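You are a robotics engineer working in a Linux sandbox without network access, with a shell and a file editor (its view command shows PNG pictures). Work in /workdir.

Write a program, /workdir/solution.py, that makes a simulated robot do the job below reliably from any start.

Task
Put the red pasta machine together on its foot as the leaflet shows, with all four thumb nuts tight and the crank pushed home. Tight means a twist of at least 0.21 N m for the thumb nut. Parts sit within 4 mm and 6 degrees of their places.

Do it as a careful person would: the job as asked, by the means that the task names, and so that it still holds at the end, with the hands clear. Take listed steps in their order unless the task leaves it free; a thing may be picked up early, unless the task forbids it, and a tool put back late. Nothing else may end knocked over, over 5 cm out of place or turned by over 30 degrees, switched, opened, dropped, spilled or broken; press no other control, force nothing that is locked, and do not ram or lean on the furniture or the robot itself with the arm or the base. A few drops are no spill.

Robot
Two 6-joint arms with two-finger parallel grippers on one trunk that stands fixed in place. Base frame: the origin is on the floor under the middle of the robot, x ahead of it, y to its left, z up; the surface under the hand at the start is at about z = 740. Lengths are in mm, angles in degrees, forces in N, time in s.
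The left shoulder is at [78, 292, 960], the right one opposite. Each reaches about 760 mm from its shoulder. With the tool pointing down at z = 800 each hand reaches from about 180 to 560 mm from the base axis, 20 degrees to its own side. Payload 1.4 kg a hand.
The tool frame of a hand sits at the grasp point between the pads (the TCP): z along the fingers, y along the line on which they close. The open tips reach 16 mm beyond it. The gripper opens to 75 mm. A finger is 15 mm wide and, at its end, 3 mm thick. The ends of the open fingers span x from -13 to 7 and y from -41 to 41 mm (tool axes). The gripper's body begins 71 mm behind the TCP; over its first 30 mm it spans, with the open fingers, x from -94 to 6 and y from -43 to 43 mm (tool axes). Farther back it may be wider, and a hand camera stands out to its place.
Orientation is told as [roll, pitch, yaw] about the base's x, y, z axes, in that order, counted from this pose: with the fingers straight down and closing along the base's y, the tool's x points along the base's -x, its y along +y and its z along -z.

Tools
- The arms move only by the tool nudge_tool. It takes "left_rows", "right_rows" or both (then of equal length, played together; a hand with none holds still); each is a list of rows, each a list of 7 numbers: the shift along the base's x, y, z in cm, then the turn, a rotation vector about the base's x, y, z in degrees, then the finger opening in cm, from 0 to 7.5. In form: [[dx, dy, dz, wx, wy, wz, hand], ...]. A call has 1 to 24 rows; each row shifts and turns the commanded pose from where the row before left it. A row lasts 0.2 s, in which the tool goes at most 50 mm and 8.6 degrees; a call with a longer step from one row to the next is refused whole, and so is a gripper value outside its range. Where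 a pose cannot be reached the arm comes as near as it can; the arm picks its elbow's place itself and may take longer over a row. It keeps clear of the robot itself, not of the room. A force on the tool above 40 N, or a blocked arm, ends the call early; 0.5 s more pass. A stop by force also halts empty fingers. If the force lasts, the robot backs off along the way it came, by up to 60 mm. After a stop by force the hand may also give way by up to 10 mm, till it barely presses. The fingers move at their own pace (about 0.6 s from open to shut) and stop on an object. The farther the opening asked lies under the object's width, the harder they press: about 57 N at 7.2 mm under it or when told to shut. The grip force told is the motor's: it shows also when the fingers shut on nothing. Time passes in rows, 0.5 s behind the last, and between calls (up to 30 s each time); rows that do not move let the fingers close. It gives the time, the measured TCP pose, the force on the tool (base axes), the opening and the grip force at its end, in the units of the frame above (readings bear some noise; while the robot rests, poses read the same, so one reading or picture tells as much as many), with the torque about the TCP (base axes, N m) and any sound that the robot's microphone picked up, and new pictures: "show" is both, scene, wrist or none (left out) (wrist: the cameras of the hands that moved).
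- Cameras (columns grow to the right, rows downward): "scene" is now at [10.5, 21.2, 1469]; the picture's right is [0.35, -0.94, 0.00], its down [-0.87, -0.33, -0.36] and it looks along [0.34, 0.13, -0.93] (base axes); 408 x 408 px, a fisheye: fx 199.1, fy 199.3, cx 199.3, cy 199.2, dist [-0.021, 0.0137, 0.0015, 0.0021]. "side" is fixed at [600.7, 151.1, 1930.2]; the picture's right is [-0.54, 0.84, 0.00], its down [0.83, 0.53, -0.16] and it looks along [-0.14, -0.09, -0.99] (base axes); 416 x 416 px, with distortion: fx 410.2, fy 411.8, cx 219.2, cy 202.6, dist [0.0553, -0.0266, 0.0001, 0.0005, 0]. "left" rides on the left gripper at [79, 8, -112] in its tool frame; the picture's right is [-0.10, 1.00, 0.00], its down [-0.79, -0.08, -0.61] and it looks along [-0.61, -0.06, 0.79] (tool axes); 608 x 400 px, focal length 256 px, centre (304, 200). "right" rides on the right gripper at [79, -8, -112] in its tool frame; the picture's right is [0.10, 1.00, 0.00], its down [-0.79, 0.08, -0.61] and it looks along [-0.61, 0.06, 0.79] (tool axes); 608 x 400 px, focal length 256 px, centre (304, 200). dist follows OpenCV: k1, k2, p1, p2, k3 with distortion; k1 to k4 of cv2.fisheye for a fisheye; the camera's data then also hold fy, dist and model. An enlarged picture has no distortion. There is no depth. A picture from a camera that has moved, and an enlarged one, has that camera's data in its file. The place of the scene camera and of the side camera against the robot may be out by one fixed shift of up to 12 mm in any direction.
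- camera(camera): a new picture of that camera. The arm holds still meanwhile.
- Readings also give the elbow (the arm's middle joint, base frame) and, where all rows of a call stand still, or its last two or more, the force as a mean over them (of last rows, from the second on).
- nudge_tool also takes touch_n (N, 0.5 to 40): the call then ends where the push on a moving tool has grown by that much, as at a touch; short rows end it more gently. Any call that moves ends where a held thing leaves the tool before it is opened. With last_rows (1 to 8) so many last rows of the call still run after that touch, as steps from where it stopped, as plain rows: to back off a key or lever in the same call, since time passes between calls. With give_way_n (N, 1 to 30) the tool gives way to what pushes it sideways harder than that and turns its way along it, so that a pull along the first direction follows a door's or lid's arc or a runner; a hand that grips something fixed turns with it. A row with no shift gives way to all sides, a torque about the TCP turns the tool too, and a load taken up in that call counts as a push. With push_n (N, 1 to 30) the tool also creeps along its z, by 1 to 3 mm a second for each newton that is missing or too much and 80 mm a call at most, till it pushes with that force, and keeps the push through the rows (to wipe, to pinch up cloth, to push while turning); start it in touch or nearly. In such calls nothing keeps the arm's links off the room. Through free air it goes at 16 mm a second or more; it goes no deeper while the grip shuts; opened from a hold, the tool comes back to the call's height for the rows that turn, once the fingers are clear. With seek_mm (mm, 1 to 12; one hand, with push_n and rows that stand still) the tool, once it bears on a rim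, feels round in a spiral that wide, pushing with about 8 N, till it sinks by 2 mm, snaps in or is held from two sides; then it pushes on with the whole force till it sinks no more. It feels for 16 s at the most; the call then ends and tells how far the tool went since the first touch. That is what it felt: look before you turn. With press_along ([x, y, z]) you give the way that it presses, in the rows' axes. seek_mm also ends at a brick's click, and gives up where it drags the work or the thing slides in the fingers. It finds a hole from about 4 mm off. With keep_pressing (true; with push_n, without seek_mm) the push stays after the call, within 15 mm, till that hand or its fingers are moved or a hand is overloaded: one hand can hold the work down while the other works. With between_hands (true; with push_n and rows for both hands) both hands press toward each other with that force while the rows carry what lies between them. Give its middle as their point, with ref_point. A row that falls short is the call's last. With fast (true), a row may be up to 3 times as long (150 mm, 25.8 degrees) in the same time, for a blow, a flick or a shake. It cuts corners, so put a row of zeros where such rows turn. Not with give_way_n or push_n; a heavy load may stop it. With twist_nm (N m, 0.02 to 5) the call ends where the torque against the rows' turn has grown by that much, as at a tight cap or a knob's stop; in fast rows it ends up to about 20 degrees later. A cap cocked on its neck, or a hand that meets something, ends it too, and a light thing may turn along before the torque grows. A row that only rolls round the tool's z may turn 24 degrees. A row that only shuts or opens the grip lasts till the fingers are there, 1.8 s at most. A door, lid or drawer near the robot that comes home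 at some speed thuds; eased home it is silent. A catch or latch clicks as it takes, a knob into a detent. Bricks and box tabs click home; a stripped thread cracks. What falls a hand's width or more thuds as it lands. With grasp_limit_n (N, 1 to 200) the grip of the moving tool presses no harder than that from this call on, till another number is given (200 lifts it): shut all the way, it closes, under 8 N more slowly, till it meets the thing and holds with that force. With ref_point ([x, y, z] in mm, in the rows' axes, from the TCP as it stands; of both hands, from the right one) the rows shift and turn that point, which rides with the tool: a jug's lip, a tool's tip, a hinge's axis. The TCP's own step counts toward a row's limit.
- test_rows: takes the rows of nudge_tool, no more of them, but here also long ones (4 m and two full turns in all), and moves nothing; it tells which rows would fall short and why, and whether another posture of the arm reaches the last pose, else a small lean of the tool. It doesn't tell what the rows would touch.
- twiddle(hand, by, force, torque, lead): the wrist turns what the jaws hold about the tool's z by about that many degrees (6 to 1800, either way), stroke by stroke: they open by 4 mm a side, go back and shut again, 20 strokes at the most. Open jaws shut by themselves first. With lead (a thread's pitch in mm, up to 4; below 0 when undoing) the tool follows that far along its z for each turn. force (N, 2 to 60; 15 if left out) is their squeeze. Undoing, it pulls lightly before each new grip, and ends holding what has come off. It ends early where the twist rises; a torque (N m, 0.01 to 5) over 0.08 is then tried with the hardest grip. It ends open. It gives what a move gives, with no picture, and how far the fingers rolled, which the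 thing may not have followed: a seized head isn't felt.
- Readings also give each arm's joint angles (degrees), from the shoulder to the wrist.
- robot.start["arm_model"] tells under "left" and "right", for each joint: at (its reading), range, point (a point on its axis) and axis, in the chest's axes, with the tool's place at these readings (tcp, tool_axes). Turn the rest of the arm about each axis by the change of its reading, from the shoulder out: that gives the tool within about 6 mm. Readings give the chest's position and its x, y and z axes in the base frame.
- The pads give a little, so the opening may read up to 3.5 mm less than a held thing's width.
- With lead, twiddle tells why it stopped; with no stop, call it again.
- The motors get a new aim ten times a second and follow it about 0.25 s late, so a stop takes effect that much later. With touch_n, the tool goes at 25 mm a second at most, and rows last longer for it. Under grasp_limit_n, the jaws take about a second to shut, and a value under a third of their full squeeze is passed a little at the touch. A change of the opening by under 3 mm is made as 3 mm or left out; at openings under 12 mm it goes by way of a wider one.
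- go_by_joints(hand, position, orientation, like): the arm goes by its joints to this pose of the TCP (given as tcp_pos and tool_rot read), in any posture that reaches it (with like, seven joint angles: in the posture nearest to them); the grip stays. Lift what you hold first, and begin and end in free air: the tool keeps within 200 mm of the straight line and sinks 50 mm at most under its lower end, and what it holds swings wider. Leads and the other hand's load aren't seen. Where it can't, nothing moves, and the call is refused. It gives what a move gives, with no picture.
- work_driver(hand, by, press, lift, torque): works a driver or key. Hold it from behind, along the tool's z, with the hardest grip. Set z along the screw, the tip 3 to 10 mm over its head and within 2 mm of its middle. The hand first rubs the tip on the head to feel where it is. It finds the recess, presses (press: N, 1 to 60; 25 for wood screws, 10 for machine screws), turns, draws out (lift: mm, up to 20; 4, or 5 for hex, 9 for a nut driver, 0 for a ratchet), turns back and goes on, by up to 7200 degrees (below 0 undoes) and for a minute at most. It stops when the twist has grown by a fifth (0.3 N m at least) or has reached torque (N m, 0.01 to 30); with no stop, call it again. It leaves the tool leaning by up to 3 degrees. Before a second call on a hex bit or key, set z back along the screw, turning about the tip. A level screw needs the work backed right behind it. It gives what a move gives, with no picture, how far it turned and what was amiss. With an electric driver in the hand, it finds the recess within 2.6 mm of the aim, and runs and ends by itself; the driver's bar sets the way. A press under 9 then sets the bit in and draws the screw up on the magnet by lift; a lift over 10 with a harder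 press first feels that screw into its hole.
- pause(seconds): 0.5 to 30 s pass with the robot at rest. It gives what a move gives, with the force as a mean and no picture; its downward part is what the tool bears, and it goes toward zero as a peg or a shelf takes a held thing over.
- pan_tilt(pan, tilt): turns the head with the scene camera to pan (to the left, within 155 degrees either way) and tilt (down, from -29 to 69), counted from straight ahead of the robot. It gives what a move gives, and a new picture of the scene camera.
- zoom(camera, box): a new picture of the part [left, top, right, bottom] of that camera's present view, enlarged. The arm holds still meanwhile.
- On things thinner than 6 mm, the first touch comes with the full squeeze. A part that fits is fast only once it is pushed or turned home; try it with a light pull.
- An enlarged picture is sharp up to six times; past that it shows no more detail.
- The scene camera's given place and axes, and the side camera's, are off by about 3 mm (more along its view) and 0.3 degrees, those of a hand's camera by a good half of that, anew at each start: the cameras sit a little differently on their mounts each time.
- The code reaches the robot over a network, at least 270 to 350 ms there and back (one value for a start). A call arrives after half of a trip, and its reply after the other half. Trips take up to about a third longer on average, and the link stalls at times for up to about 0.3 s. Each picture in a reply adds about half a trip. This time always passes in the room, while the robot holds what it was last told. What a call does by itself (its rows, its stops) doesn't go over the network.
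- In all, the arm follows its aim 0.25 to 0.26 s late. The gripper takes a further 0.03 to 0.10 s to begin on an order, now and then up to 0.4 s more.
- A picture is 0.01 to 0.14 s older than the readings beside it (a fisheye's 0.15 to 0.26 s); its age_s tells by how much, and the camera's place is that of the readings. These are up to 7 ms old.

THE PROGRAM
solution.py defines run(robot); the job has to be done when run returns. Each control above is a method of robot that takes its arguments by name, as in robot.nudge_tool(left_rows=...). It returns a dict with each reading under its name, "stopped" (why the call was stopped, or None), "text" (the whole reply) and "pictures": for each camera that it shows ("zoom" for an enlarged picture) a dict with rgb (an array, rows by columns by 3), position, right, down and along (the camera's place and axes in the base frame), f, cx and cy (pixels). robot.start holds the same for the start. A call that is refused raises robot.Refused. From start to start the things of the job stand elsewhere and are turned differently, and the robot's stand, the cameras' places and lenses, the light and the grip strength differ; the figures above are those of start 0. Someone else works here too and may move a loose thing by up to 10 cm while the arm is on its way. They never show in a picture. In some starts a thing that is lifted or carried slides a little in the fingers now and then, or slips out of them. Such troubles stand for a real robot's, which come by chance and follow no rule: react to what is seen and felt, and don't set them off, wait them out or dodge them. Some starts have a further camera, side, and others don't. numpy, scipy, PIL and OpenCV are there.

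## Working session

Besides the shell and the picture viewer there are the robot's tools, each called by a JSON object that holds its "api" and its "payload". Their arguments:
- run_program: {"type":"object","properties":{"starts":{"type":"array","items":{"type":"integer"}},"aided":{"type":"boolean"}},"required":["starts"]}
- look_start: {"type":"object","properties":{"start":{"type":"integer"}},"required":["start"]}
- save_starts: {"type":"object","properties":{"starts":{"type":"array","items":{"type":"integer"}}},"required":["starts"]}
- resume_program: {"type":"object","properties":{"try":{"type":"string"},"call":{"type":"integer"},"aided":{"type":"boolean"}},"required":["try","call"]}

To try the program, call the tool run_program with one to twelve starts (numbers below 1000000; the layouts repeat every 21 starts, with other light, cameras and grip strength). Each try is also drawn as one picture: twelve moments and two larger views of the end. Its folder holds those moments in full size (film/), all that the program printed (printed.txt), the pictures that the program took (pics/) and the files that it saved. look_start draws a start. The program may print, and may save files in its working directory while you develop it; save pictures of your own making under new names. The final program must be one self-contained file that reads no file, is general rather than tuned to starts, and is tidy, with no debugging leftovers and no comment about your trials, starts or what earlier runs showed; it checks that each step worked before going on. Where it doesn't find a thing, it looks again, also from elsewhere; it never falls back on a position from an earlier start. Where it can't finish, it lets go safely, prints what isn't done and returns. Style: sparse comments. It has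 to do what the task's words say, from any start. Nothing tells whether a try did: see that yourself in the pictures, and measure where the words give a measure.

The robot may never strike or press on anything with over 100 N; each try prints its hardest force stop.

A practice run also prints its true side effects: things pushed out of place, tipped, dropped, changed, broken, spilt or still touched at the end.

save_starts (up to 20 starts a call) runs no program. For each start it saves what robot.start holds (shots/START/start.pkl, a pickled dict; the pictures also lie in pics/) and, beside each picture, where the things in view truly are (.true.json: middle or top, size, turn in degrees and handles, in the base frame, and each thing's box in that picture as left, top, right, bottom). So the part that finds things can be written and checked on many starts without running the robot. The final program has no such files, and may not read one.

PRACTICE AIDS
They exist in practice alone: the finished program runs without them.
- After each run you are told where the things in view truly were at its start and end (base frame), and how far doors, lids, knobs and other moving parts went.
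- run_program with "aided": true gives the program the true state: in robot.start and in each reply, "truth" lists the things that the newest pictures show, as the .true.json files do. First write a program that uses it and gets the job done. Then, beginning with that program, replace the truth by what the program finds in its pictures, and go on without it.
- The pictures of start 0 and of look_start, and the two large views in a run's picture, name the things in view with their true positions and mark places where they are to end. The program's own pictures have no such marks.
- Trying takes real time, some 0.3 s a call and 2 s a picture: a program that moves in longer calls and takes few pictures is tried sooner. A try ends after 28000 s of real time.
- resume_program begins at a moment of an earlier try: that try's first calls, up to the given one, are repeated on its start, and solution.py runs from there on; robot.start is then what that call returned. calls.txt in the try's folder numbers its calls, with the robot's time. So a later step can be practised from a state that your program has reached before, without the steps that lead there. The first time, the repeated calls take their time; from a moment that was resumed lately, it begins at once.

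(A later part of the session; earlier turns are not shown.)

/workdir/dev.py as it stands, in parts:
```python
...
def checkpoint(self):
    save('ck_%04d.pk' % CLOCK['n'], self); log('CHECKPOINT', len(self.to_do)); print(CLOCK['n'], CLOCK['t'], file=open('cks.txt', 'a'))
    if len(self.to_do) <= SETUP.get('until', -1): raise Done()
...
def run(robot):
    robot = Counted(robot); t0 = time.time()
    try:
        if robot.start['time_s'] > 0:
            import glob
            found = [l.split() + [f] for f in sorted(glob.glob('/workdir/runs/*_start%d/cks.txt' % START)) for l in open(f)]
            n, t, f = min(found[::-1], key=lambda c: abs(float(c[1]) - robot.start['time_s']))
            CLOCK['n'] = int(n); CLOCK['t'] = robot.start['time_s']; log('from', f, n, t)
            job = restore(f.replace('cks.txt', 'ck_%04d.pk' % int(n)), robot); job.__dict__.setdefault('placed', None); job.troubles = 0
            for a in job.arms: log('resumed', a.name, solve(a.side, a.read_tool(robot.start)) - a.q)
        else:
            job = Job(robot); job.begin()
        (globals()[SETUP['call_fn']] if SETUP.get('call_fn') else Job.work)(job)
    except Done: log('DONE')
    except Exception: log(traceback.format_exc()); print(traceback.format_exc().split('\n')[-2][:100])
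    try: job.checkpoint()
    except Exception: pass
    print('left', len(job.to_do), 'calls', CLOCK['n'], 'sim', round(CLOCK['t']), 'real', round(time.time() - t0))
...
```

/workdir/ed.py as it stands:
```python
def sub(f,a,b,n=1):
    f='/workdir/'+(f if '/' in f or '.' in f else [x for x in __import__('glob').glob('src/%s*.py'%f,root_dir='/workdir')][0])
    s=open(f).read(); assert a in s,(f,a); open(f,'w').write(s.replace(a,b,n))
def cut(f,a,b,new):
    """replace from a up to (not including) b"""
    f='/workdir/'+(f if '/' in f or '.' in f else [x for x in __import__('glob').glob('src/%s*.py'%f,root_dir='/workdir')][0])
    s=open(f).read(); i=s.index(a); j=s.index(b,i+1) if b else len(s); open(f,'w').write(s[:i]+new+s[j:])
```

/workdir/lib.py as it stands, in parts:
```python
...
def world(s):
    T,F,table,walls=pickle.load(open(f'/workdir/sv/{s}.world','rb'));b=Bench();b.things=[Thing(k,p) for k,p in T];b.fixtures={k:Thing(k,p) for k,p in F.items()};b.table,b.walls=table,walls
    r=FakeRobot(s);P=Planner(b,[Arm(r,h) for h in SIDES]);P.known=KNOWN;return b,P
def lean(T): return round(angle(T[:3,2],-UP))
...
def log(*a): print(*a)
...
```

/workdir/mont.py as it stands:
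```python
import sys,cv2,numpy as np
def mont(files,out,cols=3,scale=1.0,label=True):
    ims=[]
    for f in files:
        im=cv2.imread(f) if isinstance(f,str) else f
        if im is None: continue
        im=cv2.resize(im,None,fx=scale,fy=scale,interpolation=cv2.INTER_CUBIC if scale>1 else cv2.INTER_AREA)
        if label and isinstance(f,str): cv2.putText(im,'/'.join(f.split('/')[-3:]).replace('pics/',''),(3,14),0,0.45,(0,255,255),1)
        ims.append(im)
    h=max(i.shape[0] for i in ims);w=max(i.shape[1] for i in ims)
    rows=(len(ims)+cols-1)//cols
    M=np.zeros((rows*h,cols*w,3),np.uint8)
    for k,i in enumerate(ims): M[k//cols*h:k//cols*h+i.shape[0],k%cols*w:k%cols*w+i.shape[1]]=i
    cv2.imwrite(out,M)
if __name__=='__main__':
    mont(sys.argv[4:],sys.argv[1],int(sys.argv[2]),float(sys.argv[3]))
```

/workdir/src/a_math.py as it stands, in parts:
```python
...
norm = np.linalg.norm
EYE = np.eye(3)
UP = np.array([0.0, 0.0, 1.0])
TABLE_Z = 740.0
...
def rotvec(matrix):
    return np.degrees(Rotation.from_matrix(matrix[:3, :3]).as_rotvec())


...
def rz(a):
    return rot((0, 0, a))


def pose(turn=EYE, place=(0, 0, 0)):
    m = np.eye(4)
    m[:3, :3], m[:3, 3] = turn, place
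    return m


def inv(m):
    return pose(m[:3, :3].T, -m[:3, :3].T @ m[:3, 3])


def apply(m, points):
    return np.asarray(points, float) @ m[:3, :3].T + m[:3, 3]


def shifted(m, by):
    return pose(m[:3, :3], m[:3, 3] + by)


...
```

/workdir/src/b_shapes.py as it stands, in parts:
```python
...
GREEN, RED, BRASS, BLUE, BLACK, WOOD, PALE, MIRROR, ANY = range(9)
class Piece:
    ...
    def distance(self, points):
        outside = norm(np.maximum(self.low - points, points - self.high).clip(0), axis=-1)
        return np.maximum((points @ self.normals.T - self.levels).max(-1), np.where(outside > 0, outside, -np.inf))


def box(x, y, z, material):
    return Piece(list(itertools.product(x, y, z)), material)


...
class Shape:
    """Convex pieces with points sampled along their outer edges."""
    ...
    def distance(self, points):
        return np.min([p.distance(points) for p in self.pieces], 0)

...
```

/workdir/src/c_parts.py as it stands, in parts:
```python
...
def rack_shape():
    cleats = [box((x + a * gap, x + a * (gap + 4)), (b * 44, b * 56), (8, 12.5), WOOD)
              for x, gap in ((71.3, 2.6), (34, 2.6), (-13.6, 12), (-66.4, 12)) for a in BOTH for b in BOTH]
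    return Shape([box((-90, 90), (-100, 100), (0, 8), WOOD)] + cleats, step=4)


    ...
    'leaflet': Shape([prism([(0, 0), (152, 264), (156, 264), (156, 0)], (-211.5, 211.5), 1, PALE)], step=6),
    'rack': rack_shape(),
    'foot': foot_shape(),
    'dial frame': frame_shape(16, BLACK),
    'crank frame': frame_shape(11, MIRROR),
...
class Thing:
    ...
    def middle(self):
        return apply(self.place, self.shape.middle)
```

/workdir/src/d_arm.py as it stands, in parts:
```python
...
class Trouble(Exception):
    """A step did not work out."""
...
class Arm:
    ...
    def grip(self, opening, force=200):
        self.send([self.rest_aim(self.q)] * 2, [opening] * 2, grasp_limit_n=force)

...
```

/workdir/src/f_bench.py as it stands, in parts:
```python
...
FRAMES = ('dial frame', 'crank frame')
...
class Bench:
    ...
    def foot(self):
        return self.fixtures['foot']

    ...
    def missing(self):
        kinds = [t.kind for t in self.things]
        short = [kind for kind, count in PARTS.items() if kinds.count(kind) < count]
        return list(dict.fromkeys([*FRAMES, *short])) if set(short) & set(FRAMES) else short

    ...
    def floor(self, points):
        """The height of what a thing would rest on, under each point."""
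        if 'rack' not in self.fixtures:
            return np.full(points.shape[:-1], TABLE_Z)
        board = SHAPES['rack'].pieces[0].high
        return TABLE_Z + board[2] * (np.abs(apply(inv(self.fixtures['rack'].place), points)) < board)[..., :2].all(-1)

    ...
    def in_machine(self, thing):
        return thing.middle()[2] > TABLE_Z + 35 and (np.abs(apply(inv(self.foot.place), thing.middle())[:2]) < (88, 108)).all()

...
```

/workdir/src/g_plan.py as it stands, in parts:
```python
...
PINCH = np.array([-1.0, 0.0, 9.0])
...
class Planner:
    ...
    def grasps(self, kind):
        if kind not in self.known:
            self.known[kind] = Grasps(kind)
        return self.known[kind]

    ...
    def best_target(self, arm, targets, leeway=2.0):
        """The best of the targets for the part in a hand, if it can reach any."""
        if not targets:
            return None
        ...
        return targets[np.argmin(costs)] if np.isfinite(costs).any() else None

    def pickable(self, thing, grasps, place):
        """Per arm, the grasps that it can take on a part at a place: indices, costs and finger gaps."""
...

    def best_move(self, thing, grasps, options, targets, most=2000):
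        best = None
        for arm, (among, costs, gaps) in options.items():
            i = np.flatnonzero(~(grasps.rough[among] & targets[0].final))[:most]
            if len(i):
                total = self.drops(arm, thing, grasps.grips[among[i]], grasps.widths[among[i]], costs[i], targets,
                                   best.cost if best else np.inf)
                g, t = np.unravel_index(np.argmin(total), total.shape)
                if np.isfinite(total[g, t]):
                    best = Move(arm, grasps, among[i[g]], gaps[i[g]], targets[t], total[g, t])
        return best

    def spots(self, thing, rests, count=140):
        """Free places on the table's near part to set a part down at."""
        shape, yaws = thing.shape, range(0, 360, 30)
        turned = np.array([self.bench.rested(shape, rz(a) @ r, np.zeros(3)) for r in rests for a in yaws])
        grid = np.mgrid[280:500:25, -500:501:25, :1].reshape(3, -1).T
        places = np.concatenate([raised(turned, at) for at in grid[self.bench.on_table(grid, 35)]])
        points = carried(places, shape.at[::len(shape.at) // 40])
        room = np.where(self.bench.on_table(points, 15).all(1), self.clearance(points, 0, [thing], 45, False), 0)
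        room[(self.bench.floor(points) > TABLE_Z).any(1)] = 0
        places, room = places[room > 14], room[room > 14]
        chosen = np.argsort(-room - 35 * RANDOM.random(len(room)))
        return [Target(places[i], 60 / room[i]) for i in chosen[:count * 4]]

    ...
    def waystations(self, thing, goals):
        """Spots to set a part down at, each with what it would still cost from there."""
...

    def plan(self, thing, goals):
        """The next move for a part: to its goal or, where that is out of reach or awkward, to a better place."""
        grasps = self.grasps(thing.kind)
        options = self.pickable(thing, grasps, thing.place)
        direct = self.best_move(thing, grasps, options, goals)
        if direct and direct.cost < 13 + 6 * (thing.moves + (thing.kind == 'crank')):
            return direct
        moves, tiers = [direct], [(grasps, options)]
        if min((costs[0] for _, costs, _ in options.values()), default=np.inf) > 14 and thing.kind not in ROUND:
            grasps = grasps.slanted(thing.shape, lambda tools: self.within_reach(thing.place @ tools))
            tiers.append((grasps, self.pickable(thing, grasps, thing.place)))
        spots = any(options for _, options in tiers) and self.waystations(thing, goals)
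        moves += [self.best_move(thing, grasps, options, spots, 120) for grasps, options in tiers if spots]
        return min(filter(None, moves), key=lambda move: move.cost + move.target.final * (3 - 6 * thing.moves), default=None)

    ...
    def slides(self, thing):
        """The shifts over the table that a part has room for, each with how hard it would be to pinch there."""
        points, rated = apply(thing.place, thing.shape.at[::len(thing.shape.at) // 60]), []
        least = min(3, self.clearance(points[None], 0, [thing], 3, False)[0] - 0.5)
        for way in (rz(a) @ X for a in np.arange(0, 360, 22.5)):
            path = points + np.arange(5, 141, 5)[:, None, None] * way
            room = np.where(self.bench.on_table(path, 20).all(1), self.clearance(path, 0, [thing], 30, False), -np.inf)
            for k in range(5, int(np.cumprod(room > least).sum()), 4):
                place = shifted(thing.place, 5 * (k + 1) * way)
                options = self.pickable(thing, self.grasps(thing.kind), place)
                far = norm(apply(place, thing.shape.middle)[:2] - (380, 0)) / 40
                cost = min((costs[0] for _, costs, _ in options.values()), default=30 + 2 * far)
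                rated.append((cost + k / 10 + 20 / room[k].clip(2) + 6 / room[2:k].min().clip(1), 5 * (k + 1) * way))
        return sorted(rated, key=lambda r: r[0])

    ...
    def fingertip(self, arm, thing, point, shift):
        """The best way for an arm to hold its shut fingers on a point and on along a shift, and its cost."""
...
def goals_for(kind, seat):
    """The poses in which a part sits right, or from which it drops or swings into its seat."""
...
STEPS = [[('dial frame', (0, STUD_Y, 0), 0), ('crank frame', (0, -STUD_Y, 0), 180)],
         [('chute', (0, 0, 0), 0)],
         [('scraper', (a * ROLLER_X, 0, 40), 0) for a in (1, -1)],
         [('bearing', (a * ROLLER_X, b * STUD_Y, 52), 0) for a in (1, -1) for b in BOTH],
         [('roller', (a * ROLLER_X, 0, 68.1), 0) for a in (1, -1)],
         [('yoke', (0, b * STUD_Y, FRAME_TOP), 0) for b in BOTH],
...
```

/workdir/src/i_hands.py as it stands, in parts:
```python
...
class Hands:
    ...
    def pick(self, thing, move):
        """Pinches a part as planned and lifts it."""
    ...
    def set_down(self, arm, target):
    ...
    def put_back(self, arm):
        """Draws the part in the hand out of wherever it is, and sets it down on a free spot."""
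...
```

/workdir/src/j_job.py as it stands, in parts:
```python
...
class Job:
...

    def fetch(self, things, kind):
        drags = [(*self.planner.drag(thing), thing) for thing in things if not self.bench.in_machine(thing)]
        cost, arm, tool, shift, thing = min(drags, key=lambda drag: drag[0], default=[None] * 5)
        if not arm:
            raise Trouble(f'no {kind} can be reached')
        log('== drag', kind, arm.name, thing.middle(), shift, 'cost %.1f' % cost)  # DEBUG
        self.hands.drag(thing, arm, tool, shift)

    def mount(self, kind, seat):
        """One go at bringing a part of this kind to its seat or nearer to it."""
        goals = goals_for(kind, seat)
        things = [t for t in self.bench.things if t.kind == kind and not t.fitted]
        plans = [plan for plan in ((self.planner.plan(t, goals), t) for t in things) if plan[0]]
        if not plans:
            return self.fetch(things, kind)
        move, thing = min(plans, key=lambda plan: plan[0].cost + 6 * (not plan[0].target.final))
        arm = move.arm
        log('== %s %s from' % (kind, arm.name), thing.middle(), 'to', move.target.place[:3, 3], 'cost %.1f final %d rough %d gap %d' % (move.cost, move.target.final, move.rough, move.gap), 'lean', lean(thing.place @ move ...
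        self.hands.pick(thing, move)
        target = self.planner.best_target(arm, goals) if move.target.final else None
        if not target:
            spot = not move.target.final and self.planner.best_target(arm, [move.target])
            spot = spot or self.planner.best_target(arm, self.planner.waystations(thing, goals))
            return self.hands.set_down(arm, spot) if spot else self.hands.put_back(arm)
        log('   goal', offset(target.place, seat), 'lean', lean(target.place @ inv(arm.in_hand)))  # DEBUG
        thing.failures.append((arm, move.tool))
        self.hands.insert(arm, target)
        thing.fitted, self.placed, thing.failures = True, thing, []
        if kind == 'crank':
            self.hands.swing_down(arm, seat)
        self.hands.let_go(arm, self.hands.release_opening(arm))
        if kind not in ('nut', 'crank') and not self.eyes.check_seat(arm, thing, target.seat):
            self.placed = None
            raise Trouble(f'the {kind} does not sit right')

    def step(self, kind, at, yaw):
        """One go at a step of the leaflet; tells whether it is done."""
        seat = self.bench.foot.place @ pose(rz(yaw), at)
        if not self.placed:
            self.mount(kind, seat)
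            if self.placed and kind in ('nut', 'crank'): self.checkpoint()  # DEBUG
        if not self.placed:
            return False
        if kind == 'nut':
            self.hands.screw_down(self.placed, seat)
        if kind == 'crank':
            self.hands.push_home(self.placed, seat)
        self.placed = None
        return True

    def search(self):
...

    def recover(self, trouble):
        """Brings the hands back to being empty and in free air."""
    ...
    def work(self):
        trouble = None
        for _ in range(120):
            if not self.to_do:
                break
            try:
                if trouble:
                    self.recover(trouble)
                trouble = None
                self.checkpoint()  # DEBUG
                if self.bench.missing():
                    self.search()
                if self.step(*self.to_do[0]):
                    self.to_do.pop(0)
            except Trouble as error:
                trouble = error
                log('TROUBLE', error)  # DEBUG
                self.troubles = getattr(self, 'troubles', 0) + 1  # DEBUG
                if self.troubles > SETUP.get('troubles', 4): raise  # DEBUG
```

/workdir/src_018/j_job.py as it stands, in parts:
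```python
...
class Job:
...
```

```bash
cd /workdir && cat > e4.py <<'E'
from ed import *
sub('c_',"    'rack': rack_shape(),\n","    'rack': rack_shape(),\n    'machine': Shape([box((-57, 57), (-101, 101), (0, 112), RED)], step=50),\n")
sub('g_','''    def best_move(self''','''    def hardship(self, thing, place):
        """How hard a part at a place will be to pinch once the machine stands."""
        self.bench.fixtures['machine'] = Thing('machine', self.bench.foot.place)
        options = self.pickable(thing, self.grasps(thing.kind), place)
        del self.bench.fixtures['machine']
        return min((costs[0] for _, costs, _ in options.values()), default=np.inf)

    def best_move(self''')
cut('g_',"                options = self.pickable(thing, self.grasps(thing.kind), place)\n                far","        return sorted(rated",'''                x, y, _ = apply(place, thing.shape.middle)
                cost = min(1.5 * self.hardship(thing, place), 50 + np.hypot(x - 60, abs(y) - 300) / 15 - 36)
                rated.append((cost + k / 20 + 20 / room[k].clip(2) + 6 / room[2:k].min().clip(1), 5 * (k + 1) * way))
''')
sub('g_',"50 + np.hypot(x - 60, abs(y) - 300) / 15 - 36","15 + np.hypot(x - 60, abs(y) - 300) / 15")
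sub('g_','''    def plan(self, thing, goals):''','''    def plan(self, thing, goals, aside=False):''')
sub('g_',"        direct = self.best_move(thing, grasps, options, goals)\n","        direct = None if aside else self.best_move(thing, grasps, options, goals)\n")
sub('g_','''        room[(self.bench.floor(points) > TABLE_Z).any(1)] = 0
''','''        room[(self.bench.floor(points) > TABLE_Z).any(1)] = 0
        room = np.minimum(room, self.bench.foot.shape.distance(apply(inv(self.bench.foot.place), points)).min(1) / 1.6)
''')
cut('j_',"    def fetch(self","        log('   goal'",'''    def seat(self, slot):
        return self.bench.foot.place @ pose(rz(slot[2]), slot[1])

    def shift(self, thing, dearest=50):
        """One go at bringing a part to a handier place; tells whether there was a way."""
        goals = goals_for(thing.kind, self.seat(next(slot for slot in self.to_do if slot[0] == thing.kind)))
        move = self.planner.plan(thing, goals, True)
        if move:
            self.carry(thing, move, goals)
            return True
        cost, *drag = self.planner.drag(thing)
        if cost < dearest:
            log('== drag', thing.kind, drag[0].name, thing.middle(), drag[2], 'cost %.1f' % cost)  # DEBUG
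            thing.moves += 1
            self.hands.drag(thing, *drag)
        return cost < dearest

    def clear_back(self):
        """Fetches a part that the machine would hide from the hands; tells whether there was one."""
        for thing in self.bench.things:
            x, y, _ = apply(inv(self.bench.foot.place), thing.middle())
            if x > 50 and abs(y) < 170 and thing.kind not in FRAMES and thing.moves < 3:
                if np.isinf(self.planner.hardship(thing, thing.place)) and self.shift(thing, 90):
                    return True
        return False

    def fetch(self, things):
        """One go at bringing one of these parts within reach, if need be by moving its neighbours away."""
        loose = [t for t in self.bench.things if not t.fitted and not self.bench.in_machine(t)]
        things = [t for t in things if t in loose]
        gaps = {other: min(t.shape.distance(apply(inv(t.place) @ other.place, other.shape.at)).min() for t in things)
                for other in loose if things and other not in things and not other.moves}
        neighbours = sorted((other for other in gaps if gaps[other] < 70), key=gaps.get)
        return any(self.shift(t) for t in things + neighbours) or any(self.shift(t, np.inf) for t in things)

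    def carry(self, thing, move, goals):
        """Picks a part up; gives the goal that it can be taken to, or sets it down."""
        arm = move.arm
        log('== %s %s from' % (thing.kind, arm.name), thing.middle(), 'to', move.target.place[:3, 3], 'cost %.1f final %d rough %d gap %d' % (move.cost, move.target.final, move.rough, move.gap), 'lean', lean(thing.place @ move.tool), lean(move.target.place @ move.grip), 'slant', rotvec(inv(move.grip) @ move.tool).round(), 'pinch', apply(move.grip, PINCH), move.grip[:3, 1])  # DEBUG
        self.hands.pick(thing, move)
        target = self.planner.best_target(arm, goals if move.target.final else [move.target])
        target = target or self.planner.best_target(arm, self.planner.waystations(thing, goals))
        if not target:
            return self.hands.put_back(arm)
        return target if target.final else self.hands.set_down(arm, target)

    def mount(self, kind, seat):
        """One go at bringing a part of this kind to its seat or nearer to it."""
        goals, things = goals_for(kind, seat), [t for t in self.bench.things if t.kind == kind and not t.fitted]
        plans = [plan for plan in ((self.planner.plan(t, goals), t) for t in things) if plan[0]]
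        if not plans:
            if self.fetch(things):
                return
            raise Trouble(f'no {kind} can be reached')
        move, thing = min(plans, key=lambda plan: plan[0].cost + 6 * (not plan[0].target.final))
        arm, target = move.arm, self.carry(thing, move, goals)
        if not target:
            return
''')
cut('j_',"    def step(self","        if not self.placed:\n            self.mount",'''    def step(self, slot):
        """One go at a step of the leaflet; tells whether it is done."""
        kind, seat = slot[0], self.seat(slot)
        if not any(t.fitted for t in self.bench.things) and self.clear_back():
            return False
''')
sub('j_',"self.step(*self.to_do[0])","self.step(self.to_do[0])")
sub('dev.py',"job.__dict__.setdefault('placed', None); job.troubles = 0","job.__dict__.setdefault('placed', None); job.troubles = 0\n            job.eyes.arms = job.arms\n            if not hasattr(job.eyes, 'whole'): job.eyes.whole = robot.pan_tilt(pan=0, tilt=55)['pictures']['scene']\n            for t in job.bench.things: t.__dict__.setdefault('upset', False); t.__dict__.setdefault('evidence', np.zeros((2, 2)))")
E
python e4.py; cat >> x1.py <<'E'
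def fetch_test(job):
    trouble = None
    for it in range(9):
        try:
            if trouble: job.recover(trouble)
            trouble = None; job.checkpoint()
            if job.bench.missing(): job.search()
            if job.clear_back(): continue
            hard = [t for t in job.bench.things if job.planner.hardship(t, t.place) > 16 and t.moves < 3]
            log('hard', [(t.kind, t.middle()) for t in hard])
            if not hard or not job.fetch(hard[:1]): break
        except Trouble as e: trouble = e; log('TROUBLE', e)
E
cat > t_back.py <<'E'
from lib import *
for s in map(int,sys.argv[1:]):
    b,P=world(s);job=Job.__new__(Job);job.bench,job.planner,job.arms=b,P,P.arms;job.to_do=[x for st in STEPS for x in st]
    class H:
        def drag(s,t,arm,tool,shift): t.place=shifted(t.place,shift);print('   lean',lean(tool))
    def carry(t,m,g): print('== carry',t.kind,t.middle(),m.cost,lean(t.place@m.tool),rotvec(inv(m.grip)@m.tool));t.place=m.target.place;t.moves+=1
    job.hands,job.carry=H(),carry;print('L',s);t0=time.time()
    while job.clear_back(): pass
    if s==10:
        c=[t for t in b.things if t.kind=='chute']
        for i in range(5):
            if P.hardship(c[0],c[0].place)<20: break
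            job.fetch(c)
    print('  %.0fs'%(time.time()-t0))
E
export OMP_NUM_THREADS=1 OPENBLAS_NUM_THREADS=1; (timeout 560 python t_back.py 0 3 5 7 8 9 > s1.txt 2>&1 & timeout 560 python t_back.py 10 12 16 17 18 > s2.txt 2>&1; wait; cat s1.txt s2.txt)
```

```text
L 0
== drag nut left [637.63  73.   748.5 ] [ 0. 30.  0.] cost 60.3
   lean 38
== drag nut left [637.63 103.   748.5 ] [ 0. 30.  0.] cost 60.4
   lean 25
== drag nut left [637.63 133.   748.5 ] [ -0. -30.   0.] cost 60.2
   lean 25
  4s
L 3
== carry nut [646.26 -54.38 748.5 ] 17.680886082853487 45 [0. 0. 0.]
  1s
L 5
== carry scraper [ 742.99 -165.87  747.49] 25.252165999739134 36 [-29.  -0.  20.]
  2s
L 7
== carry scraper [ 648.99 -122.56  747.49] 16.252556500374858 27 [0. 0. 0.]
== drag nut right [671.09 -42.24 748.5 ] [-34.44 -83.15   0.  ] cost 9.0
   lean 54
== drag nut right [747.23 -37.27 748.5 ] [-35.36 -35.36   0.  ] cost 70.0
   lean 59
== drag nut right [711.87 -72.63 748.5 ] [-19.13 -46.19   0.  ] cost 9.7
   lean 57
  4s
L 8
  5s
L 9
== carry scraper [ 643.15 -154.95  747.51] 20.261824395432726 19 [-15.  -0.  20.]
  3s
L 10
== drag chute right [ 674.39 -144.91  757.76] [ -0. -30.   0.] cost 61.0
   lean 31
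== drag chute right [ 674.39 -174.91  757.76] [ 21.21 -21.21   0.  ] cost 64.3
   lean 33
== drag chute right [ 695.61 -196.12  757.76] [-21.21  21.21   0.  ] cost 61.4
   lean 33
== carry nut [ 690.73 -280.78  748.5 ] 10.841069740344707 45 [0. 0. 0.]
== carry nut [ 612.57 -254.11  748.5 ] 8.694146802947031 27 [0. 0. 0.]
== drag chute right [ 674.39 -174.91  757.76] [ -0. -50.   0.] cost 59.9
   lean 31
== carry nut [ 634.15 -316.02  748.5 ] 8.69457857887432 27 [0. 0. 0.]
== drag chute right [ 674.39 -224.91  757.76] [-63.64 -63.64   0.  ] cost 9.0
   lean 31
  17s
L 12
== drag nut right [714.59  18.08 748.5 ] [-11.48  27.72   0.  ] cost 69.9
   lean 63
== drag nut left [703.11  45.8  748.5 ] [-30.   0.   0.] cost 65.3
   lean 42
== drag nut left [673.11  45.8  748.5 ] [-27.72 -11.48   0.  ] cost 62.6
   lean 42
  5s
L 16
== drag nut right [619.4  -41.61 748.5 ] [ -0. -50.   0.] cost 12.4
   lean 46
  1s
L 17
== carry scraper [692.02 -70.03 747.52] 23.739795743898753 47 [-29.  -0. -20.]
  2s
L 18
== drag scraper right [732.36   1.18 747.49] [ 11.48 -27.72   0.  ] cost 73.2
   lean 66
== drag scraper right [743.84 -26.53 747.49] [-30.   0.   0.] cost 71.6
   lean 59
== drag scraper right [713.84 -26.53 747.49] [-21.21 -21.21   0.  ] cost 66.8
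   lean 47
  7s
```

```bash
cd /workdir && export OMP_NUM_THREADS=1 OPENBLAS_NUM_THREADS=1 && cat > t_map.py <<'E'
from lib import *
for s in map(int,sys.argv[1:]):
    b,P=world(s);f=b.foot.place;t=min((t for t in b.things if t.kind=='nut'),key=lambda t:norm(t.middle()-apply(f,(120,0,0))))
    b.things=[t];print('L',s,f[:2,3],apply(inv(f),t.middle()),'leaflet',apply(inv(f),apply(b.fixtures['leaflet'].place,[(0,-211,0)])));t0=time.time()
    ys=range(120,-201,-20);print('    ',' '.join('%5d'%y for y in ys))
    for x in (200,170,145,125,107):
        row=[]
        for y in ys:
            t.place=pose(EYE,apply(f,(x,y,-48)))
            c=[P.fingertip(a,t,t.place[:3,3]+17*UP,np.zeros(3))[0] for a in P.arms]
            h=min([v[1][0] for v in P.pickable(t,P.grasps('nut'),t.place).values()],default=np.inf)
            row.append('%2s%2s%s'%(*['%d'%min(v,99) if v<np.inf else '.' for v in c],'*' if h<np.inf else ' '))
        print('%4d'%x,' '.join(row))
    print(time.time()-t0)
E
python t_map.py 0 8 12
```

```text
L 0 [519.15  97.43] [118.48 -24.39 -39.5 ] leaflet [[ 86.35  64.64 -45.33]]
       120   100    80    60    40    20     0   -20   -40   -60   -80  -100  -120  -140  -160  -180  -200
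 200  . .   . .   . .   . .   3 .   3 .   4 .   5 .   3 7   4 4   3 4   3 3   4 3   5 3   8 3   . 3   . 2 
 170  . .   . .   . .   . .   2 .   2 .   2 .   2 .   3 8   2 4   3 4   3 3   5 3   6 2  11 2*  . 2*  . 2*
 145  . .   . .   . .   . .   2 .   2 .   2 .   2 .   3 7   2 3   3 3   5 2*  8 2*  . 2*  . 2* 15 2* 10 2*
 125  . .   . .   . .   . .   2 .   2 .   2 .   2 .   2 6   2 4   2 2   3 2   4 2*  4 2*  4 2*  3 2*  4 2*
 107  . .   . .   . .   . .   2 .   2 .   2 .   2 .   2 .   2 6   3 3   4 2   3 2*  3 2*  3 2*  3 1*  3 1*
3.476029634475708
L 8 [517.97   6.5 ] [107.21   6.98 -39.5 ] leaflet [[122.93  77.42 -47.75]]
       120   100    80    60    40    20     0   -20   -40   -60   -80  -100  -120  -140  -160  -180  -200
 200  . .   . .   . .   5 .   5 .   4 9   4 5   5 4   9 3  16 3   . 3   . 2   . 2   . 2*  . 2*  . 2*  . 2*
 170  . .   . .   . .   4 .   4 7   3 4   4 4   3 3   6 3   . 2*  . 2*  . 2*  . 2*  . 2*  . 2*  . 2*  . 2*
 145  . .   . .   . .   6 7   2 4   2 3   3 3   3 3   3 2   6 2* 20 2*  . 2*  . 2*  . 2*  . 2*  . 2*  . 2*
 125  3 .   3 .   2 9   2 5   2 3   3 2   2 3   2 3   3 3   3 2   5 2   . 2*  . 2*  . 1*  . 1*  . 1*  . 1*
 107  2 .*  2 .   2 .   3 .   3 .   5 .   6 7   4 6   . 3   . 3   . 2   . 2   . 2*  . 2*  . 1* 11 1*  . 1*
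3.425231456756592
L 12 [523.7   47.74] [190.92 -29.47 -39.5 ] leaflet [[131.39 102.27 -42.29]]
       120   100    80    60    40    20     0   -20   -40   -60   -80  -100  -120  -140  -160  -180  -200
 200  . .   . .   4 .   4 .   3 .   3 .   3 .   4 5   5 4   5 4   6 3   6 3  10 3   . 3   . 2   . 2   . 2 
 170  . .   . .   3 .   3 .   2 .   2 .   318   2 6   3 4   6 3   6 3   . 2   . 2*  . 2*  . 2*  . 2*  . 2*
 145  . .   . .   2 .   2 .*  2 .   218   2 .   2 .   3 4   3 2   4 2*  . 2* 12 2*  . 2*  . 2*  . 2*  . 2*
 125  1 .   2 .   2 .   2 .   2 .   2 5   2 .   218   2 4   2 3   3 2   8 2*  . 2*  . 2*  . 2*  . 2*  . 1*
 107  1 .*  2 .   2 .   2 .   2 .   3 .   4 .   3 .   4 6   7 3  10 3   . 2   . 2*  . 2* 16 1*  4 1*  . 1*
3.378342628479004
```

```bash
cd /workdir && ls && wc -l src/*
```

```text
b1.py
base0.py
base1.py
bundle.py
dev.py
dev0.py
e.py
e1.py
e2.py
e3.py
e4.py
e7.py
e9.py
ed.py
err.pkl
err1.py
err2.py
err3.py
err3f.py
err4.py
fit0.py
fit1.py
fit2.py
fit3.py
fit4.py
fm.py
footfit.pkl
footfit2.pkl
fr1.py
fr2.py
fr3.py
g1.py
g2.py
kin.py
kin0.py
lg.sh
lib.py
mk.sh
models0.py
mont.py
pics
runs
s1.txt
s2.txt
setup.json
shots
solution.py
src
src_014
src_015
src_017
src_018
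st.py
start0
sv
t.py
t_anchor.py
t_back.py
t_cal.py
t_fetch.py
t_fr.py
t_map.py
t_plan.py
t_reach.py
t_survey.py
t_unp.py
truth.py
v
x1.py
x2.py
   101 src/a_math.py
    92 src/b_shapes.py
   118 src/c_parts.py
   317 src/d_arm.py
   235 src/e_view.py
   255 src/f_bench.py
   545 src/g_plan.py
   248 src/h_eyes.py
   415 src/i_hands.py
   144 src/j_job.py
  2470 total
```

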